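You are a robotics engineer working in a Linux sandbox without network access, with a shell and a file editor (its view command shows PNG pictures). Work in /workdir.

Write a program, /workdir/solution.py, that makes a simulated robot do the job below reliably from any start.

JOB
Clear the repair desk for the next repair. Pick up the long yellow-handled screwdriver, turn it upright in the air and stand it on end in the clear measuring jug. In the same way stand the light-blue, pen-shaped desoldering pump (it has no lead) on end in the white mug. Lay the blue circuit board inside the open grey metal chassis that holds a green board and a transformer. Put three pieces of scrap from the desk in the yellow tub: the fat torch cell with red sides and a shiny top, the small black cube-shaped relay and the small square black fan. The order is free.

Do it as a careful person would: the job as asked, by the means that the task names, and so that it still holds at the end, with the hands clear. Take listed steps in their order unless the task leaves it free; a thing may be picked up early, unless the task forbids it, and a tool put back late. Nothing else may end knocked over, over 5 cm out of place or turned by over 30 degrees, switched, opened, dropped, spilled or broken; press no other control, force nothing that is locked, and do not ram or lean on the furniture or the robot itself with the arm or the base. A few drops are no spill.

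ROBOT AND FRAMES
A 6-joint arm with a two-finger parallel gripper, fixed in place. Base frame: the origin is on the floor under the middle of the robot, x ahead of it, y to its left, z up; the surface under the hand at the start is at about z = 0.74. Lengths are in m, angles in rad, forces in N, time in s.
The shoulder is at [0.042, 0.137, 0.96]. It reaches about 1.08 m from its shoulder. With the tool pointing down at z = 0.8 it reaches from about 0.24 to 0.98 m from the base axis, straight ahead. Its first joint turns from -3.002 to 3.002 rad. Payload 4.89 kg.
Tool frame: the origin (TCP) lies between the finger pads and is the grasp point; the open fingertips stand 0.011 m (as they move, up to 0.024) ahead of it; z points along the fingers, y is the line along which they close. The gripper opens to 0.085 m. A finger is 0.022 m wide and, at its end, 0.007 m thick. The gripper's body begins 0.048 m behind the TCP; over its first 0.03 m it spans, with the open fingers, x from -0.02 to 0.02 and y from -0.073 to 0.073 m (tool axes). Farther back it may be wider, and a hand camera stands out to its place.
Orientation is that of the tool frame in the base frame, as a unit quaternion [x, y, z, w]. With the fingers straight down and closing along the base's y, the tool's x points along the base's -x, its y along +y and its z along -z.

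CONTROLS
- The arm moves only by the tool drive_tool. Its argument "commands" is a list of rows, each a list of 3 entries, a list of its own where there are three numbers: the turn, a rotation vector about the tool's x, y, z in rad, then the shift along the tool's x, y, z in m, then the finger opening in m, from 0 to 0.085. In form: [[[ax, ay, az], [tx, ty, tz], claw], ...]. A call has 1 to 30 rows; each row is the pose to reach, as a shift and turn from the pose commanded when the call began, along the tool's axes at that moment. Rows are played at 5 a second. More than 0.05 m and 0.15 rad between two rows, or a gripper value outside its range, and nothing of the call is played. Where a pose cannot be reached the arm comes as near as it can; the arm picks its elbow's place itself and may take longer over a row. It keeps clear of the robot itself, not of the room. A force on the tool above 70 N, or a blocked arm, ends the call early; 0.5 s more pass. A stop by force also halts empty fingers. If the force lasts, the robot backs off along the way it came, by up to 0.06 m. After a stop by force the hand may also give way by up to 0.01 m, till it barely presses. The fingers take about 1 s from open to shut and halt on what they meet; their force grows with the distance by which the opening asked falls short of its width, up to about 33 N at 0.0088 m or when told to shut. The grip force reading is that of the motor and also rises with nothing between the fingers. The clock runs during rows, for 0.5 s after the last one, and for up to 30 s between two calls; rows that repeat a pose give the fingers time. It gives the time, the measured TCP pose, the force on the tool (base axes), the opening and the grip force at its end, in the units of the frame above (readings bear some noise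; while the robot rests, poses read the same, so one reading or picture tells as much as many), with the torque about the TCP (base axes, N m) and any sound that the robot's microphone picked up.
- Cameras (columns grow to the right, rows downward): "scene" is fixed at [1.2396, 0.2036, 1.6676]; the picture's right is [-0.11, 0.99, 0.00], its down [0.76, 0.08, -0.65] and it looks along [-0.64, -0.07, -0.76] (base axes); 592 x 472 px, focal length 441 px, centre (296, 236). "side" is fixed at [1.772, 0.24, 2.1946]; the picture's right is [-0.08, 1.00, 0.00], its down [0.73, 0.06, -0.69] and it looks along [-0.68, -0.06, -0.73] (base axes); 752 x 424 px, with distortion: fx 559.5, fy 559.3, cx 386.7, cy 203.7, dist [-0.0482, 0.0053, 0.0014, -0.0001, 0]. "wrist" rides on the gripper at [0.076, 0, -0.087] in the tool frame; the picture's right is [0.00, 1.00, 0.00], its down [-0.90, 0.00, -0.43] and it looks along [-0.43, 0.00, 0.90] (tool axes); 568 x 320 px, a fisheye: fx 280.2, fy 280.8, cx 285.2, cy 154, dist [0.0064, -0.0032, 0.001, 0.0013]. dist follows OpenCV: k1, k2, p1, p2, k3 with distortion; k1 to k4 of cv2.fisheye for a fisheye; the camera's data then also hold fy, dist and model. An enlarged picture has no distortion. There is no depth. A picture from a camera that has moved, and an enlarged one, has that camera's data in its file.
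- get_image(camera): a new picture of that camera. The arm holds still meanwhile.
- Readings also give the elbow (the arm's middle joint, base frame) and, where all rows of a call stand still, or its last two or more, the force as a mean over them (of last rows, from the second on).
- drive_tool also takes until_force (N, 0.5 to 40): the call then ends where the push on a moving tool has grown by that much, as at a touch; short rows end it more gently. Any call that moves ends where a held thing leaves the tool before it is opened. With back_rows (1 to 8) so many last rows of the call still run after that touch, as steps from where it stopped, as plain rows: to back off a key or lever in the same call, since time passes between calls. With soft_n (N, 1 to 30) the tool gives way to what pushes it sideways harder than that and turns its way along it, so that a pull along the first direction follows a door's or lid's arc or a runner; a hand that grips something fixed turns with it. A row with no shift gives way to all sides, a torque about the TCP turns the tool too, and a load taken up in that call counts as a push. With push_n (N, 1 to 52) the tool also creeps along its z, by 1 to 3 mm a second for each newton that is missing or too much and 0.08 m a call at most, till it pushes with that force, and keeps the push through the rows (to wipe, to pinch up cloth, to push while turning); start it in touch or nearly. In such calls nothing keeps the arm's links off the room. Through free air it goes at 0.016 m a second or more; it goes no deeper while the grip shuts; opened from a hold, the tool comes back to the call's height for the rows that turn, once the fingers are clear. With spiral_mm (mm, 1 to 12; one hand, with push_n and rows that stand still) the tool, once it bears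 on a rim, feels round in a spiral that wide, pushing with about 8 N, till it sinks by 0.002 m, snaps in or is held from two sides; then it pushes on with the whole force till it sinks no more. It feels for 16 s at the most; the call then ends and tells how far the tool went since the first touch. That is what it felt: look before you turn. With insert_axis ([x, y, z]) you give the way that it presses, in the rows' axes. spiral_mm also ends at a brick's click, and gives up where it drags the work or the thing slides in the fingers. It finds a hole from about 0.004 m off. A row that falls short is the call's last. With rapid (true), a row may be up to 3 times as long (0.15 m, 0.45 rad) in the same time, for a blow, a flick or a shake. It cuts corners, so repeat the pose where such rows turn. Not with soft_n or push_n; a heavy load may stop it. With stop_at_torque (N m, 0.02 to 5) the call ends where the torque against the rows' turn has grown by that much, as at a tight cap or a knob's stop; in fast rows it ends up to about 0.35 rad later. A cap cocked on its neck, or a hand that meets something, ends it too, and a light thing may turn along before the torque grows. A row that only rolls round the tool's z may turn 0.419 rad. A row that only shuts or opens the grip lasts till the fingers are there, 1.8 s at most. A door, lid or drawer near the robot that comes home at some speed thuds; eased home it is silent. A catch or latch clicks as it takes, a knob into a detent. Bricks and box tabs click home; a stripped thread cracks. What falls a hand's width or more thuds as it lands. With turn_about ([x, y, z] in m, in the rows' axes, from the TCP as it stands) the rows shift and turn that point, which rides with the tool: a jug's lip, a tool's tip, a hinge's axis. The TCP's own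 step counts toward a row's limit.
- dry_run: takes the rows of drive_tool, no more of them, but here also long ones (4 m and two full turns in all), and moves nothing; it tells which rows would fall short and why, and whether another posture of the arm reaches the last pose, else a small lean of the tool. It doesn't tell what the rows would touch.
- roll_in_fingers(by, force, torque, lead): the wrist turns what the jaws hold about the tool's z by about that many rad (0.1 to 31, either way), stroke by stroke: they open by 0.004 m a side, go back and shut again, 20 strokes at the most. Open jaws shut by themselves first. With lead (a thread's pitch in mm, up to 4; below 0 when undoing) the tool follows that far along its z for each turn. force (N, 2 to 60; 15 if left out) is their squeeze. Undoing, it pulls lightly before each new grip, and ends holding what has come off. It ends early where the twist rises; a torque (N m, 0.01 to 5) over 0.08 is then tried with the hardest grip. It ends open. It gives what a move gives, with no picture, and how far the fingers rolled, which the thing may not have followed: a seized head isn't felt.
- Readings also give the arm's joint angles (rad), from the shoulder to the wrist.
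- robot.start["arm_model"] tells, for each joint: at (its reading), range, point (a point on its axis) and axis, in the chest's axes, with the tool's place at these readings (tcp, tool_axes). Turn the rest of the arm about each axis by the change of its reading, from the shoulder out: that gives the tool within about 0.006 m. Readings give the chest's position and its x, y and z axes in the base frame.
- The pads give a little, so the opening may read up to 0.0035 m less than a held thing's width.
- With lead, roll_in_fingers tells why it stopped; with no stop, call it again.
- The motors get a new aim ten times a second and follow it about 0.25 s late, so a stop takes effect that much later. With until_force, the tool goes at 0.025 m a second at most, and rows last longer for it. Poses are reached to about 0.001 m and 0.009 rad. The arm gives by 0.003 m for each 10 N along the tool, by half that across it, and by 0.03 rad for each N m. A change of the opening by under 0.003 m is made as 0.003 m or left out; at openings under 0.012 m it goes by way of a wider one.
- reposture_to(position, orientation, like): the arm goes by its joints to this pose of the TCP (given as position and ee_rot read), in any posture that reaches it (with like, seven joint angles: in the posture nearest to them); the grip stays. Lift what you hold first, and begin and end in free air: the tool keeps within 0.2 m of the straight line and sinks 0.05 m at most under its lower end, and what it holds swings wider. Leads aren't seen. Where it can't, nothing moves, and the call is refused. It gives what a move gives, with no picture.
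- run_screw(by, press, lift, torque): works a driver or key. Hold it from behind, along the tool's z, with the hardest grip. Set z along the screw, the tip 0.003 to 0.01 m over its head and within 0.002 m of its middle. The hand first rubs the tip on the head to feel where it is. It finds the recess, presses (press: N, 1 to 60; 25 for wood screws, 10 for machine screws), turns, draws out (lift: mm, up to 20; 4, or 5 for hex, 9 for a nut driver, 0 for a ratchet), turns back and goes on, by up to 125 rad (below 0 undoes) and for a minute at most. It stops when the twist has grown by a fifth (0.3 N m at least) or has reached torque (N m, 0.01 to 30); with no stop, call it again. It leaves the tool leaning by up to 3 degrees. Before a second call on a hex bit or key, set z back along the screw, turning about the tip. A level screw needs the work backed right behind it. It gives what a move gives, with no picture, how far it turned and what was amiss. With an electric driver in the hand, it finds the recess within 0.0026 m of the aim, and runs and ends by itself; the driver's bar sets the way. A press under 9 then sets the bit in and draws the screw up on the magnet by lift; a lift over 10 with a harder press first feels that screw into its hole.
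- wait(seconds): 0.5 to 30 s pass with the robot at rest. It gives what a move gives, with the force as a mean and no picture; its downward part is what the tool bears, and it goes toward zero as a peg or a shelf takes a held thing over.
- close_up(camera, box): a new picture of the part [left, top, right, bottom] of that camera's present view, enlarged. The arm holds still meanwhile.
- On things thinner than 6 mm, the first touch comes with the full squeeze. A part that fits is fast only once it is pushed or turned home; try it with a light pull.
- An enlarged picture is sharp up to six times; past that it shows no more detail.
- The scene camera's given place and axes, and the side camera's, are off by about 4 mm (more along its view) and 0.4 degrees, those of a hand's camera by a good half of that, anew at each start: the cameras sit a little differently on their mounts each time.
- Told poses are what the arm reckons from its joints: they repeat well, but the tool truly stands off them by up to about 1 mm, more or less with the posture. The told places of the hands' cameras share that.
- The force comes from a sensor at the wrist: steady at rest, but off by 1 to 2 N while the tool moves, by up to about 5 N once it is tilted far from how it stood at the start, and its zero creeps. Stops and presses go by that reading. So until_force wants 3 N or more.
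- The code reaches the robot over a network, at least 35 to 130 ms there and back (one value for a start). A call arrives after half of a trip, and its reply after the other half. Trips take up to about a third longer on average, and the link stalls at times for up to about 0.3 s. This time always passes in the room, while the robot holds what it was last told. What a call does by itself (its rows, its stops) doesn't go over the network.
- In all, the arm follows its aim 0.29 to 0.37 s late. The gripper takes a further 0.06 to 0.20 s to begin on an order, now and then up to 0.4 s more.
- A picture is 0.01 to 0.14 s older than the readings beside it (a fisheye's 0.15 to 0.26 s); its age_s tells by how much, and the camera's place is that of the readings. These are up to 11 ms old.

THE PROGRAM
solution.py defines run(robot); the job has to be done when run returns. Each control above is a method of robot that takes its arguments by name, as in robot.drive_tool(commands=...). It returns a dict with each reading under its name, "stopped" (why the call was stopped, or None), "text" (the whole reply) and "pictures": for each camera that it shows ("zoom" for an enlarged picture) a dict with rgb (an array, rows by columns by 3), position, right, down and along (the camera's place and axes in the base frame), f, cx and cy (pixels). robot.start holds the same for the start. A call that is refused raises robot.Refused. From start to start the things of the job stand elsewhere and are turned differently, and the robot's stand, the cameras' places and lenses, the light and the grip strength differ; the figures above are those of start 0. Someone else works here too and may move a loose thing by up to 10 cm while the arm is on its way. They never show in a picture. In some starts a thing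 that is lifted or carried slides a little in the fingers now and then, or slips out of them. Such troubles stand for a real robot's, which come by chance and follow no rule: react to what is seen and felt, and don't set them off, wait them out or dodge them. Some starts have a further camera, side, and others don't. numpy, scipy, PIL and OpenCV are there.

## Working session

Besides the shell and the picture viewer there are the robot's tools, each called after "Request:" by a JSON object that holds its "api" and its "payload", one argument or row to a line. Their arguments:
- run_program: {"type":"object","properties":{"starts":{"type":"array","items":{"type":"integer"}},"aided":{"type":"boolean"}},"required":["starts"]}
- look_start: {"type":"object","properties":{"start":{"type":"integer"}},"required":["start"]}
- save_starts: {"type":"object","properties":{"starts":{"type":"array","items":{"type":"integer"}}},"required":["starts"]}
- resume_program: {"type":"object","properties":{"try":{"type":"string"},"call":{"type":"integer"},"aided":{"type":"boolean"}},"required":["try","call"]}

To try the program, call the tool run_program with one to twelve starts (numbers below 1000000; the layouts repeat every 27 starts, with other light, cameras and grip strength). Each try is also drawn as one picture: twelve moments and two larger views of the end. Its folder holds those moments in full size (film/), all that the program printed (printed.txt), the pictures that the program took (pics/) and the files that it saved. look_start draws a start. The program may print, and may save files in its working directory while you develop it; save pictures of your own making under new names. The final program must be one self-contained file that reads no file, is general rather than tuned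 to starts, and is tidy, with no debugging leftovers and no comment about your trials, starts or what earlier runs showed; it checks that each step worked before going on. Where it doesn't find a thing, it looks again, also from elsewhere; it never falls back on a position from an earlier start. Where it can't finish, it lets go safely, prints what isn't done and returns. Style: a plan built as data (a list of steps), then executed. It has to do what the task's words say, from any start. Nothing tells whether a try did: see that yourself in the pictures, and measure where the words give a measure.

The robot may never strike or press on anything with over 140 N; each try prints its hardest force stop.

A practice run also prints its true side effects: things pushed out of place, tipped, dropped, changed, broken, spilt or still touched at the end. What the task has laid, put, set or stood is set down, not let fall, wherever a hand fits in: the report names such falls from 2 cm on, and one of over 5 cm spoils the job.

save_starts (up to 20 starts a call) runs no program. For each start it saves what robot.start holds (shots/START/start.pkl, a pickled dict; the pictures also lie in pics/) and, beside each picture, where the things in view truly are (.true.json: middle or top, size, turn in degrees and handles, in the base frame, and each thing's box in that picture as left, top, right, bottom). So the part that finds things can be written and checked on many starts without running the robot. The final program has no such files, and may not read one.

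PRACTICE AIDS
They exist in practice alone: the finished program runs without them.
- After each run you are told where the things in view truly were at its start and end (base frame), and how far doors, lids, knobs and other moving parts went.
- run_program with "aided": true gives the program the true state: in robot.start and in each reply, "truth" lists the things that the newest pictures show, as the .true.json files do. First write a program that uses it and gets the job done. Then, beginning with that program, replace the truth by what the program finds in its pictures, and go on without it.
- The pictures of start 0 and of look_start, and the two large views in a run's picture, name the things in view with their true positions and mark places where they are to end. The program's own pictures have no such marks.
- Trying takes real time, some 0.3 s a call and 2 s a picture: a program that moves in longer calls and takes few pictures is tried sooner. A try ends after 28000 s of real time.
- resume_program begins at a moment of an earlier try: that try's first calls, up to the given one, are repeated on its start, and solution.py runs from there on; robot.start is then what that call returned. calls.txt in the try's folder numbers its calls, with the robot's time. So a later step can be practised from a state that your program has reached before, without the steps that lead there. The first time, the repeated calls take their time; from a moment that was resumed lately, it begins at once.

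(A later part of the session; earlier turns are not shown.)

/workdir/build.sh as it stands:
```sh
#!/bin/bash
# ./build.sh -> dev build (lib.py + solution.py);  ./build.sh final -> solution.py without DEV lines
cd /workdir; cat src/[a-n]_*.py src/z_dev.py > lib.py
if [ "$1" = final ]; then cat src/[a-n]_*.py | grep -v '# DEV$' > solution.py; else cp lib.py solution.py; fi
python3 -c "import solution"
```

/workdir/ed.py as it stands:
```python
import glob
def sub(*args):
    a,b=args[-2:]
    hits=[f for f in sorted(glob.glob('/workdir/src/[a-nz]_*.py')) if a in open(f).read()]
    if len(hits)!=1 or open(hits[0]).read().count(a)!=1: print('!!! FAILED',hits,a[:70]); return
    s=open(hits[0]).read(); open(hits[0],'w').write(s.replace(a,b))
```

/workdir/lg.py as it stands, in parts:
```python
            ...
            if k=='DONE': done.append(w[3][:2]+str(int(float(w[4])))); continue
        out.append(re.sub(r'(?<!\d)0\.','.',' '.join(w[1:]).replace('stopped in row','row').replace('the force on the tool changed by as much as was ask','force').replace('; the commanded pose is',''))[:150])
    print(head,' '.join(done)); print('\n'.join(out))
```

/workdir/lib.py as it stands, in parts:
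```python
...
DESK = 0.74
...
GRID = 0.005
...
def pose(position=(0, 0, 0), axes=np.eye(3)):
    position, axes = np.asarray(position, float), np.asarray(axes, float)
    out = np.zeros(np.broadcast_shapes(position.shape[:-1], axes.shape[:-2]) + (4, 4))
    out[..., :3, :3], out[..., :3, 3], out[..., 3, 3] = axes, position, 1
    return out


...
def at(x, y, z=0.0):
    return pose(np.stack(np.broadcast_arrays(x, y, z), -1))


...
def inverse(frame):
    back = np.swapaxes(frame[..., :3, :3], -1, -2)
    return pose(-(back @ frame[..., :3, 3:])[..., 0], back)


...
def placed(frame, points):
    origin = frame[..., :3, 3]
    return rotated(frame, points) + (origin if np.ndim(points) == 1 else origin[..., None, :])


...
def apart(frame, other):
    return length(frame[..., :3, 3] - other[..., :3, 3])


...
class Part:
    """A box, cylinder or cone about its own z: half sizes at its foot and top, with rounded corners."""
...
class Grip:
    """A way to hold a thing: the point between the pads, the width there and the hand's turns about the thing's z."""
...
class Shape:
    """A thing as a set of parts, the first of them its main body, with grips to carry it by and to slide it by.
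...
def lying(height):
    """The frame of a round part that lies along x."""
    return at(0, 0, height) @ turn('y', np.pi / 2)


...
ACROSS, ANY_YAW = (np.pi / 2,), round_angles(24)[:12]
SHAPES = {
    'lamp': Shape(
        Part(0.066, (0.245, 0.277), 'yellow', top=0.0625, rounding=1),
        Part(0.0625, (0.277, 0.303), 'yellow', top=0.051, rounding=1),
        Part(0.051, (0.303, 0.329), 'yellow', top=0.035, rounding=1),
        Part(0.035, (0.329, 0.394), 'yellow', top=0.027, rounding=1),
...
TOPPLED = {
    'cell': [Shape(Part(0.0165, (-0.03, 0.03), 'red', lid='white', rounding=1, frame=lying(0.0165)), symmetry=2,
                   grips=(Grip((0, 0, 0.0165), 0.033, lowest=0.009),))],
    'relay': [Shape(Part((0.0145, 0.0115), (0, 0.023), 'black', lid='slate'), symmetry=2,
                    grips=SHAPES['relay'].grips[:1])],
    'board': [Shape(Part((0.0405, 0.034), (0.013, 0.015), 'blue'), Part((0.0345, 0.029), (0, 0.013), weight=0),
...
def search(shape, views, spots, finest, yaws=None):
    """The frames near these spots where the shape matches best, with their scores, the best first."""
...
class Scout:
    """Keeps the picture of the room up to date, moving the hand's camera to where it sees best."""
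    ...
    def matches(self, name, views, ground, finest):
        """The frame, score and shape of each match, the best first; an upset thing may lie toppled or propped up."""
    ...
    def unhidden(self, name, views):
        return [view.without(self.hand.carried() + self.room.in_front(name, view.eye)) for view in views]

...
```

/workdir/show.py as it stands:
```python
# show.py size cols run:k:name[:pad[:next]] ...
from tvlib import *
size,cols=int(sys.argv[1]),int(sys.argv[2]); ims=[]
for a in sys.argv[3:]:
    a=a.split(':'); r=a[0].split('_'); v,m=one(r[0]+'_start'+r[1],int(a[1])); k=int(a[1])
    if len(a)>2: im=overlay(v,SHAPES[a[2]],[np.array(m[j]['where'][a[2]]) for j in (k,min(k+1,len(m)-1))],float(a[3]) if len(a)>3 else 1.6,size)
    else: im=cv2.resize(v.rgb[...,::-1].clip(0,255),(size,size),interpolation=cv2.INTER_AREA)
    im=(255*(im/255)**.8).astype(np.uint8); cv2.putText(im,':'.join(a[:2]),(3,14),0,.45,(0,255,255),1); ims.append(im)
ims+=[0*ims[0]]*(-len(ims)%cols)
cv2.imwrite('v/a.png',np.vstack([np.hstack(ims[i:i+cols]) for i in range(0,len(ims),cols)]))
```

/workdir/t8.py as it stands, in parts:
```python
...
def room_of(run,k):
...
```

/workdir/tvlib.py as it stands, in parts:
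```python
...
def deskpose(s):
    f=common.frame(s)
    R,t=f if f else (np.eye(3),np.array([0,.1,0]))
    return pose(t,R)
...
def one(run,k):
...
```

View /workdir/v/a.png

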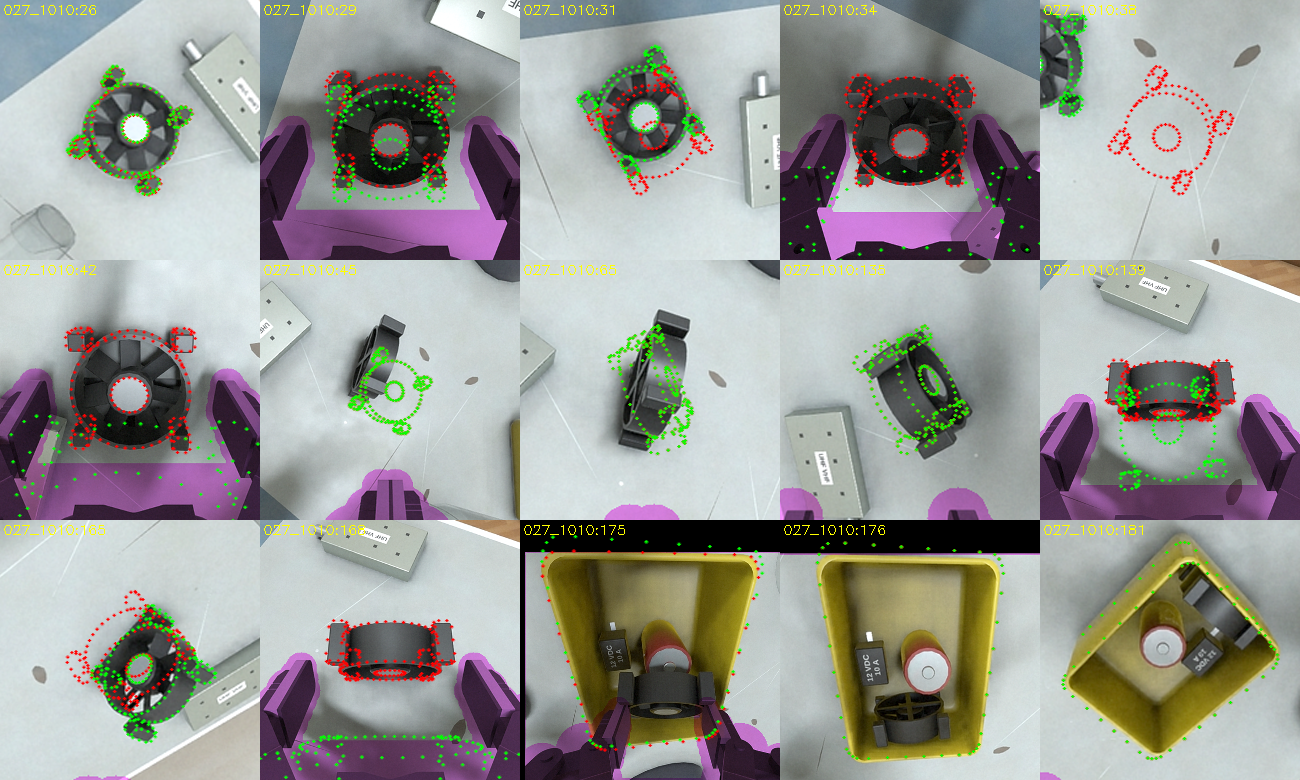

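```bash
cd /workdir && grep -H 'slipped' runs/0[12]*/log.txt | awk '{split($1,a,"/"); printf "%s:%s ",a[2],$6}' | sed 's/_start/_/g'; echo; cat > t13.py <<'E'
import glob,re,numpy as np
for f in sorted(glob.glob('runs/0[12]*/log.txt')):
    o=[]
    for l in open(f):
        m=re.search(r'load (\w+) \[(.*?)\] \[(.*?)\] (\S+) (\S+)',l)
        if m:
            d=np.array(m[2].split(),float)
            if len(d)==3 and np.linalg.norm(d)>4 and float(m[4])>.4: o.append('%s(%.0f,%.0f)'%(m[1][:2],d[0],d[2]))
    if o: print(f[5:-8].replace('start',''),*o,end=' | ')
E
python3 t13.py
```

```text
010_0:slipped 012_0:cell 012_0:pump 012_6:fan 012_6:cell 015_38:board 015_38:board 018_29:cell 019_106:fan 023_75:fan 024_130:pump 027_1010:fan 027_1010:fan 027_1010:fan 027_1010:fan 027_1011:fan 027_1011:fan 027_1011:fan 027_1012:fan 027_1016:board 
010_0 re(-0,5) re(-1,7) | 012_0 bo(3,-3) ce(-3,3) ce(-4,4) sc(5,-2) | 012_1 ce(-6,7) | 012_25 ce(-4,3) re(-8,6) re(-1,-4) re(-4,3) re(-3,3) sc(4,0) | 012_6 ce(-4,4) ce(-4,4) re(-4,4) | 015_33 re(-3,4) | 015_37 sc(-0,5) | 015_44 re(-4,4) | 015_52 re(1,4) sc(2,-4) | 018_42 sc(-4,4) | 018_46 sc(-0,6) | 018_79 sc(-2,5) pu(1,-5) | 019_30 sc(-4,6) | 019_35 sc(-4,1) | 019_80 re(-3,4) | 024_121 sc(-4,4) | 024_130 ce(2,8) | 024_131 re(-1,4) | 025_114 re(-3,4) sc(4,2) | 025_119 pu(0,3) | 025_125 sc(4,-2) | 026_1001 sc(3,-4) | 026_1003 re(-4,3) pu(-1,4) | 026_1005 re(-4,4) | 027_1008 re(-2,3) | 027_1010 ce(1,8) pu(4,0) fa(1,7) | 027_1011 re(-2,3) | 027_1012 re(-3,4) pu(4,1) | 027_1013 sc(2,-6) | 027_1014 sc(7,-6) pu(4,-5) | 027_1016 bo(-3,9) bo(1,5) sc(3,-4) pu(1,-7) | 
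```

```bash
cd /workdir && for s in 1011 1012 1016; do python3 lg.py 027_$s | cut -c1-150 | grep -v ' grasp '; done; grep -h 'left the tool' runs/0{12,15,18,19,23,24}*/log.txt | cut -c1-140 | sed 's/stopped in//; s/the held thing left the tool//'; grep -n -B1 -A3 -i "fall" runs/027_start1010/printed.txt | head
```

```text
== 027_start1011 lean 0.090 bo118 fa282 ce351 re394 sc448 pu503
#29 stop 152.3 row 9: the held thing left the tool [-.400 .400 .100] [.847 .524 .840] .039
#29 SETBACK 153.9 the fan slipped out of the fingers
#35 stop 196.2 row 9: the held thing left the tool [-.300 .300 .000] [.798 .487 .951] .032
#35 SETBACK 197.9 the fan slipped out of the fingers
#40 stop 224.7 row 7: the held thing left the tool [.200 -.500 -.900] [.801 .498 .835] .011
#40 SETBACK 226.3 the fan slipped out of the fingers
#56 track tub [1] [5.3 2.600] .656
#58 done? cell .344 [.010 .022 .049] [.476 .715 -.512]
== 027_start1012 lean 0.090 bo117 fa208 ce262 re312 sc367 pu421
#15 cand fan [[[.962 .461] .374] [[.475 .366] .179] [[-.042 .799] .165]]
#29 stop 146.6 row 4: the held thing left the tool [.400 1.200 -.400] [.936 .459 .798] .020
#29 SETBACK 148.2 the fan slipped out of the fingers
== 027_start1016 lean 0.090 bo171 fa229 ce286 re337 sc402 pu456
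#20 stop 97.8 row 9: the held thing left the tool [.900 -.500 .500] [.658 .595 .834] .036
#20 SETBACK 99.5 the board slipped out of the fingers
#23 track board [1] [-5.9 1.283] .626
#26 load board [-2.945 -2.238 9.4] [.013 .006 -.013] .549 .420 .054
#27 load board [.547 -.410 4.9] [-.018 .035 .030] .625 .330 .054
#66 load screwdriver [3.4 2.121 -4.4] [-.018 .032 -.039] .635 .310 .024
#68 track jug [1] [-2.439 5.7] .534
#79 load pump [1.230 1.077 -6.7] [-.020 .008 -.002] .557 .266 .019
45 #40 stop 210.9  row 15: ; the commanded pose is [-0.200 -0.500 -0.100] [0.405 0.251 0.990] 0.000
59 #77 stop 385.6  row 6: ; the commanded pose is  [0.500 -0.300 2.600] [0.288 0.537 0.954] 0.000
37 #35 stop 201.1  row 4: ; the commanded pose is  [1.100 -0.700 -0.800] [0.961 -0.293 0.795] 0.018
50 #56 stop 316.3  row 5: ; the commanded pose is  [-0.700 0.000 -0.100] [0.398 0.343 0.961] 0.000
39 #20 stop 100.0  row 9: ; the commanded pose is  [-0.700 2.000 1.200] [0.821 0.461 0.828] 0.038
42 #25 stop 127.8  row 7: ; the commanded pose is  [-0.400 1.900 0.400] [0.808 0.469 0.828] 0.016
74 #49 stop 262.4  row 5: ; the commanded pose is  [-0.400 -0.600 0.400] [0.198 0.628 0.955] 0.000
86 #47 stop 286.4  row 3: ; the commanded pose is  [2.700 0.000 -1.200] [0.815 0.406 0.789] 0.011
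57 #35 stop 181.2  row 2: ; the commanded pose is  [0.300 0.600 1.800] [0.894 0.452 0.774] 0.042
122 #61 stop 486.5  row 5: ; the commanded pose is  [-1.000 -1.700 0.500] [0.825 0.413 0.801] 0.010
92 #70 stop 381.6  row 17: ; the commanded pose is [-1.300 -2.000 1.400] [0.068 0.441 0.993] 0.000
```

```bash
cd /workdir && python3 - <<'E'
from ed import sub
sub("""        Part(0.029, (0, 0.02), 'black', rounding=1),
        Part(0.009, (0.018, 0.0205), lid='white', rounding=1, weight=3),
        *[Part(0.004, (0, 0.02), 'black', frame=at(x, y)) for x in (-0.026, 0.026) for y in (-0.026, 0.026)],
        symmetry=4, grips=(Grip((0, 0, 0.014), 0.059, (0.0, np.pi / 2), lowest=0.009),), slides=pressed(0.02)),
""","""        *fan_housing(pose()), Part(0.009, (0.018, 0.0205), lid='white', rounding=1, weight=3), symmetry=4,
        grips=(Grip((0, 0, 0.012), 0.059, (0.0, np.pi / 2), lowest=0.0035),
               Grip((0, 0, 0.014), 0.059, (0.0, np.pi / 2), lowest=0.009, cost=1.2)), slides=pressed(0.02)),
""")
sub("""def pressed(height):""","""def fan_housing(frame):
    posts = [frame @ at(x, y) for x in (-0.026, 0.026) for y in (-0.026, 0.026)]
    return [Part(0.029, (0, 0.02), 'black', rounding=1, frame=frame),
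            *[Part(0.004, (0, 0.02), 'black', frame=post) for post in posts]]


def pressed(height):""")
sub("""    'board': [Shape(Part((0.0405, 0.034), (0.013, 0.015), 'blue')""","""    'fan': [Shape(*fan_housing(pose()), symmetry=4, grips=SHAPES['fan'].grips, slides=pressed(0.02)),
            Shape(*fan_housing(lying(0.03) @ at(0, 0, -0.01)), symmetry=2,
                  grips=(Grip((0, 0, 0.05), 0.02, ACROSS, lowest=0.033),
                         Grip((0, 0, 0.04), 0.059, lowest=0.022, cost=0.5)))],
    'board': [Shape(Part((0.0405, 0.034), (0.013, 0.015), 'blue')""")
E
./build.sh; sed -n '60,80p' tvlib.py; cat > t14.py <<'E'
from t8 import *
def near(run,ks,name='fan'):
    room,m=room_of(run,ks[0]); room.upset.add(name); S=Scout.__new__(Scout); S.room=room; S.hand=types.SimpleNamespace(carried=lambda:[])
    x,y=np.meshgrid(*[np.arange(-.16,.16,GRID)]*2,indexing='ij'); c=room.where[name][:3,3]; G=np.stack([x+c[0],y+c[1],0*x+DESK],-1); G[np.hypot(x,y)>.16]=np.nan
    V=[];o=[]
    for k in ks:
        v=one(run,k); v=v[0] if isinstance(v,tuple) else v
        V+=S.unhidden(name,[v]); f=S.matches(name,V,G,.0012); al=[SHAPES[name]]+TOPPLED[name]
        o.append('%d:%s %.2f sh%d z%.3f t%.2f'%(k,f[0][0][:2,3].round(3),f[0][1],al.index(f[0][2]),f[0][0][2,3],f[0][0][2,2])+('/%.2f'%f[1][1] if len(f)>1 else ''))
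    print(run,*o,flush=True)
for ks in ([30],[31],[37,38],[45,46],[64,65],[67,68],[115,116],[141,142]): near('027_start1010',ks)
for ks in ([30],[31],[36],[37],[41]): near('027_start1011',ks)
E
python3 t14.py
```

```text
    if 'wg' in Z: v.gain=Z['wg' if m[k]['cam']=='wrist' else 'sg']
    return v,mTraceback (most recent call last):
  File "/workdir/t14.py", line 11, in <module>
    for ks in ([30],[31],[37,38],[45,46],[64,65],[67,68],[115,116],[141,142]): near('027_start1010',ks)
                                                                               ~~~~^^^^^^^^^^^^^^^^^^^^
  File "/workdir/t14.py", line 9, in near
    o.append('%d:%s %.2f sh%d z%.3f t%.2f'%(k,f[0][0][:2,3].round(3),f[0][1],al.index(f[0][2]),f[0][0][2,3],f[0][0][2,2])+('/%.2f'%f[1][1] if len(f)>1 else ''))
                                              ~^^^
IndexError: list index out of range
```

```bash
cd /workdir && grep -E '#(30|31|36|37|38|39|41) near' runs/027_start101[01]/log.txt | cut -c1-120; sed -i "s/        o.append('%d:%s/        if f: o.append('%d:%s/" t14.py; python3 t14.py; python3 show.py 300 4 027_1010:30:fan:9 027_1010:36:fan:9 027_1010:37:fan:9 027_1011:36:fan:9
```

```text
runs/027_start1010/log.txt:67 #30 near tub 1 [[[0.697 0.313] 0.728]]
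runs/027_start1010/log.txt:68 #31 near fan 1 [[[0.724 0.607] 0.595]]
runs/027_start1010/log.txt:77 #36 near tub 1 [[[0.697 0.314] 0.695]]
runs/027_start1010/log.txt:77 #37 near fan 1 [[[0.837 0.556] 0.382]]
runs/027_start1010/log.txt:78 #38 near fan 2 [[[0.837 0.557] 0.568]]
runs/027_start1010/log.txt:78 #39 near fan 1 [[[0.838 0.557] 0.623]]
runs/027_start1011/log.txt:71 #30 near tub 1 [[[0.691 0.277] 0.650]]
runs/027_start1011/log.txt:71 #31 near fan 1 [[[0.852 0.527] 0.621]]
runs/027_start1011/log.txt:80 #36 near tub 1 [[[0.691 0.279] 0.739]]
runs/027_start1011/log.txt:81 #37 near fan 1 [[[0.807 0.490] 0.607]]
runs/027_start1011/log.txt:86 #41 near tub 1 [[[0.689 0.278] 0.679]]
027_start1010
027_start1010 31:[0.724 0.607] 0.60 sh0 z0.740 t1.00
027_start1010 37:[0.836 0.556] 0.39 sh0 z0.740 t1.00/0.27 38:[0.837 0.557] 0.57 sh0 z0.740 t1.00/0.33
027_start1010 45:[0.798 0.55 ] 0.48 sh2 z0.740 t1.00/0.20 46:[0.799 0.55 ] 0.50 sh2 z0.740 t1.00/0.28
027_start1010 64:[0.799 0.55 ] 0.51 sh2 z0.740 t1.00 65:[0.798 0.55 ] 0.48 sh2 z0.740 t1.00
027_start1010 67:[0.799 0.55 ] 0.61 sh2 z0.740 t1.00/0.14 68:[0.799 0.55 ] 0.56 sh2 z0.740 t1.00
027_start1010 115:[0.799 0.55 ] 0.48 sh2 z0.740 t1.00/0.17 116:[0.799 0.55 ] 0.47 sh2 z0.740 t1.00
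027_start1010 141:[0.794 0.54 ] 0.49 sh2 z0.740 t1.00 142:[0.794 0.54 ] 0.48 sh2 z0.740 t1.00/0.20
027_start1011 30:[0.821 0.499] 0.18 sh2 z0.740 t1.00/0.17
027_start1011 31:[0.853 0.527] 0.62 sh0 z0.740 t1.00
027_start1011 36:[0.739 0.359] 0.09 sh2 z0.740 t1.00
027_start1011 37:[0.807 0.49 ] 0.61 sh0 z0.740 t1.00/0.26
027_start1011 41:[0.8   0.491] 0.46 sh0 z0.740 t1.00/0.33
```

```bash
cd /workdir && cat > t15.py <<'E'
from t8 import *
import glob
for run in ['026_start999','026_start1000','026_start1003','026_start1005','027_start1011','027_start1013']:
    s=int(run.split('start')[1]); log=open('runs/'+run+'/log.txt').read(); ks=[int(k) for k in re.findall(r'#(\d+) near (?:tub|chassis|jug|mug)',log)][:6]
    room,m=room_of(run,ks[0]); room.upset.add('fan'); S=Scout.__new__(Scout); S.room=room; o=[]; al=[SHAPES['fan']]+TOPPLED['fan']
    for k in ks:
        v=one(run,k)[0]
        for c0 in ((.555,-.297),(.56,.17)):
            x,y=np.meshgrid(*[np.arange(-.16,.16,GRID)]*2,indexing='ij'); c=placed(deskpose(s%27),[*c0,0]); G=np.stack([x+c[0],y+c[1],0*x+DESK],-1); G[np.hypot(x,y)>.16]=np.nan
            f=[a for a in S.matches('fan',[v],G,.0012) if apart(a[0],np.array(m[k]['where']['fan']))>.05]
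            if f and f[0][1]>.3: o.append('%s %.2f sh%d'%(placed(inverse(deskpose(s%27)),f[0][0][:3,3])[:2].round(2),f[0][1],al.index(f[0][2])))
    print(run,*o,flush=True)
E
python3 t15.py
```

```text
026_start999 [0.63 0.14] 0.37 sh2 [ 0.55 -0.31] 0.30 sh1 [ 0.56 -0.38] 0.32 sh2
026_start1000 [0.61 0.14] 0.33 sh2 [0.63 0.16] 0.36 sh1 [0.65 0.18] 0.32 sh1
026_start1003 [ 0.56 -0.37] 0.31 sh2 [ 0.56 -0.37] 0.31 sh2 [ 0.56 -0.38] 0.33 sh2
026_start1005 [ 0.56 -0.36] 0.30 sh2
027_start1011 [ 0.55 -0.37] 0.33 sh2 [ 0.53 -0.3 ] 0.33 sh1 [ 0.54 -0.31] 0.35 sh1 [ 0.55 -0.31] 0.31 sh1
027_start1013 [ 0.45 -0.18] 0.36 sh2 [ 0.56 -0.36] 0.35 sh2 [0.67 0.23] 0.35 sh1
```

```bash
cd /workdir; (OMP_NUM_THREADS=1 python3 tp.py all0 > tp0.txt 2>&1 & OMP_NUM_THREADS=1 python3 tp.py all1 > tp1.txt 2>&1; wait); cat tp0.txt tp1.txt | sort -n | awk -F';' '{split($1,a," "); print a[1] $2}' | tr '\n' '|'; grep -c '\*\*\|NOROUTE\|NOLOOK' tp0.txt tp1.txt
```

```text
0 fa 0.8 t50 1.7 f22 20s|1 fa 0.2 t7 1.7 f27|2 fa 0.0 t7 1.7 f27|3 fa 0.0 t0 2.1 f28|4 fa 0.1 t14 1.9 f23|5 fa 0.5 t21 1.7 f26|6 fa 0.1 t14 1.7 f25 SLIDE(fan 0.8 t-0.81 90mm)|7 fa 0.2 t29 1.7 f24|8 fa 1.1 t29 GAP4 1.4 f15|9 fa 0.1 t14 1.4 f18|10 fa 0.4 t4 1.4 f18|11 fa 0.0 t7 1.6 f26|12 fa 0.1 t14 1.8 f20|13 fa 0.3 t29 1.8 f24|14 fa 0.1 t14 1.9 f25|15 fa 0.1 t21 1.9 f26 SLIDE(fan 0.5 t-0.88 89mm)|16 fa 0.1 t21 1.8 f26|17 fa 0.6 t22 2.3 f30|18 fa 0.0 t0 1.6 f28|19 fa 0.3 t14 1.6 f25 SLIDE(fan 0.9 t-0.73 90mm) 14s|20 fa 0.0 t0 1.9 f28|21 fa 1.6 t14 1.9 f19 SLIDE(fan 0.8 t-0.88 90mm)|22 fa 0.4 t29 1.7 f16|23 fa 0.1 t21 1.8 f24 SLIDE(fan 0.1 t-0.93 45mm) 13s|24 fa 0.7 t29 1.6 f18|25 fa 0.2 t14 3.9 f38 SLIDE(tub 0.6 t-0.64 59mm) SLIDE(fan 0.2 t-0.88 90mm) 19s|26 fa 0.1 t14 1.6 f26|tp0.txt:0
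tp1.txt:0
```

```bash
cd /workdir && cat > falls.py <<'E'
import glob,re,sys,numpy as np
F={}
for f in sorted(sum([glob.glob('runs/'+a+'*/log.txt') for a in sys.argv[1:]],[])):
    z=None
    for l in open(f):
        if m:=re.search(r'placing (\S+) \[(.*?)\]',l): z=float(m[2].split()[2]); c=float(m[1])
        if m:=re.search(r' down (\S+)',l): z+=float(m[1])
        if (m:=re.search(r'done\? (\w+)',l)) and z is not None: F.setdefault(m[1],[]).append((round(1000*z-4),c,f[5:-8].replace('start',''))); z=None
for k in ('board','fan','cell','relay'): print(k,np.median([a[0] for a in F[k]]),sorted(F[k])[-4:])
E
python3 falls.py 019 024 025 026 027
```

```text
board 4.0 [(19, 1.665, '025_124'), (20, 1.321, '024_109'), (22, 1.749, '025_114'), (22, 1.957, '026_999')]
fan 20.0 [(23, 1.483, '019_30'), (27, 2.032, '027_1016'), (29, 2.302, '019_106'), (56, 1.984, '027_1010')]
cell 19.0 [(21, 1.927, '025_122'), (21, 1.966, '026_1007'), (22, 1.775, '019_106'), (26, 1.551, '027_1011')]
relay 21.0 [(26, 2.167, '026_1007'), (27, 1.308, '025_134'), (29, 2.274, '019_56'), (31, 2.576, '025_133')]
```

```bash
cd /workdir && python3 - <<'E'
from ed import sub
sub("""            cost = (30 * fall + 40 * np.maximum(fall - 0.016, 0) + 300 * np.maximum(-low, 0)
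                    + 2 * self.level * (1 - spots[:, 2, 2]) + self.firm * unsupported
""","""            cost = (30 * fall + 40 * np.maximum(fall - 0.016, 0) + 150 * np.maximum(fall - 0.038, 0)
                    + 300 * np.maximum(-low, 0) + 2 * self.level * (1 - spots[:, 2, 2]) + self.firm * unsupported
""")
E
./build.sh; cp -r src bak/src_ctx7_2
```

```text
(no output)
```

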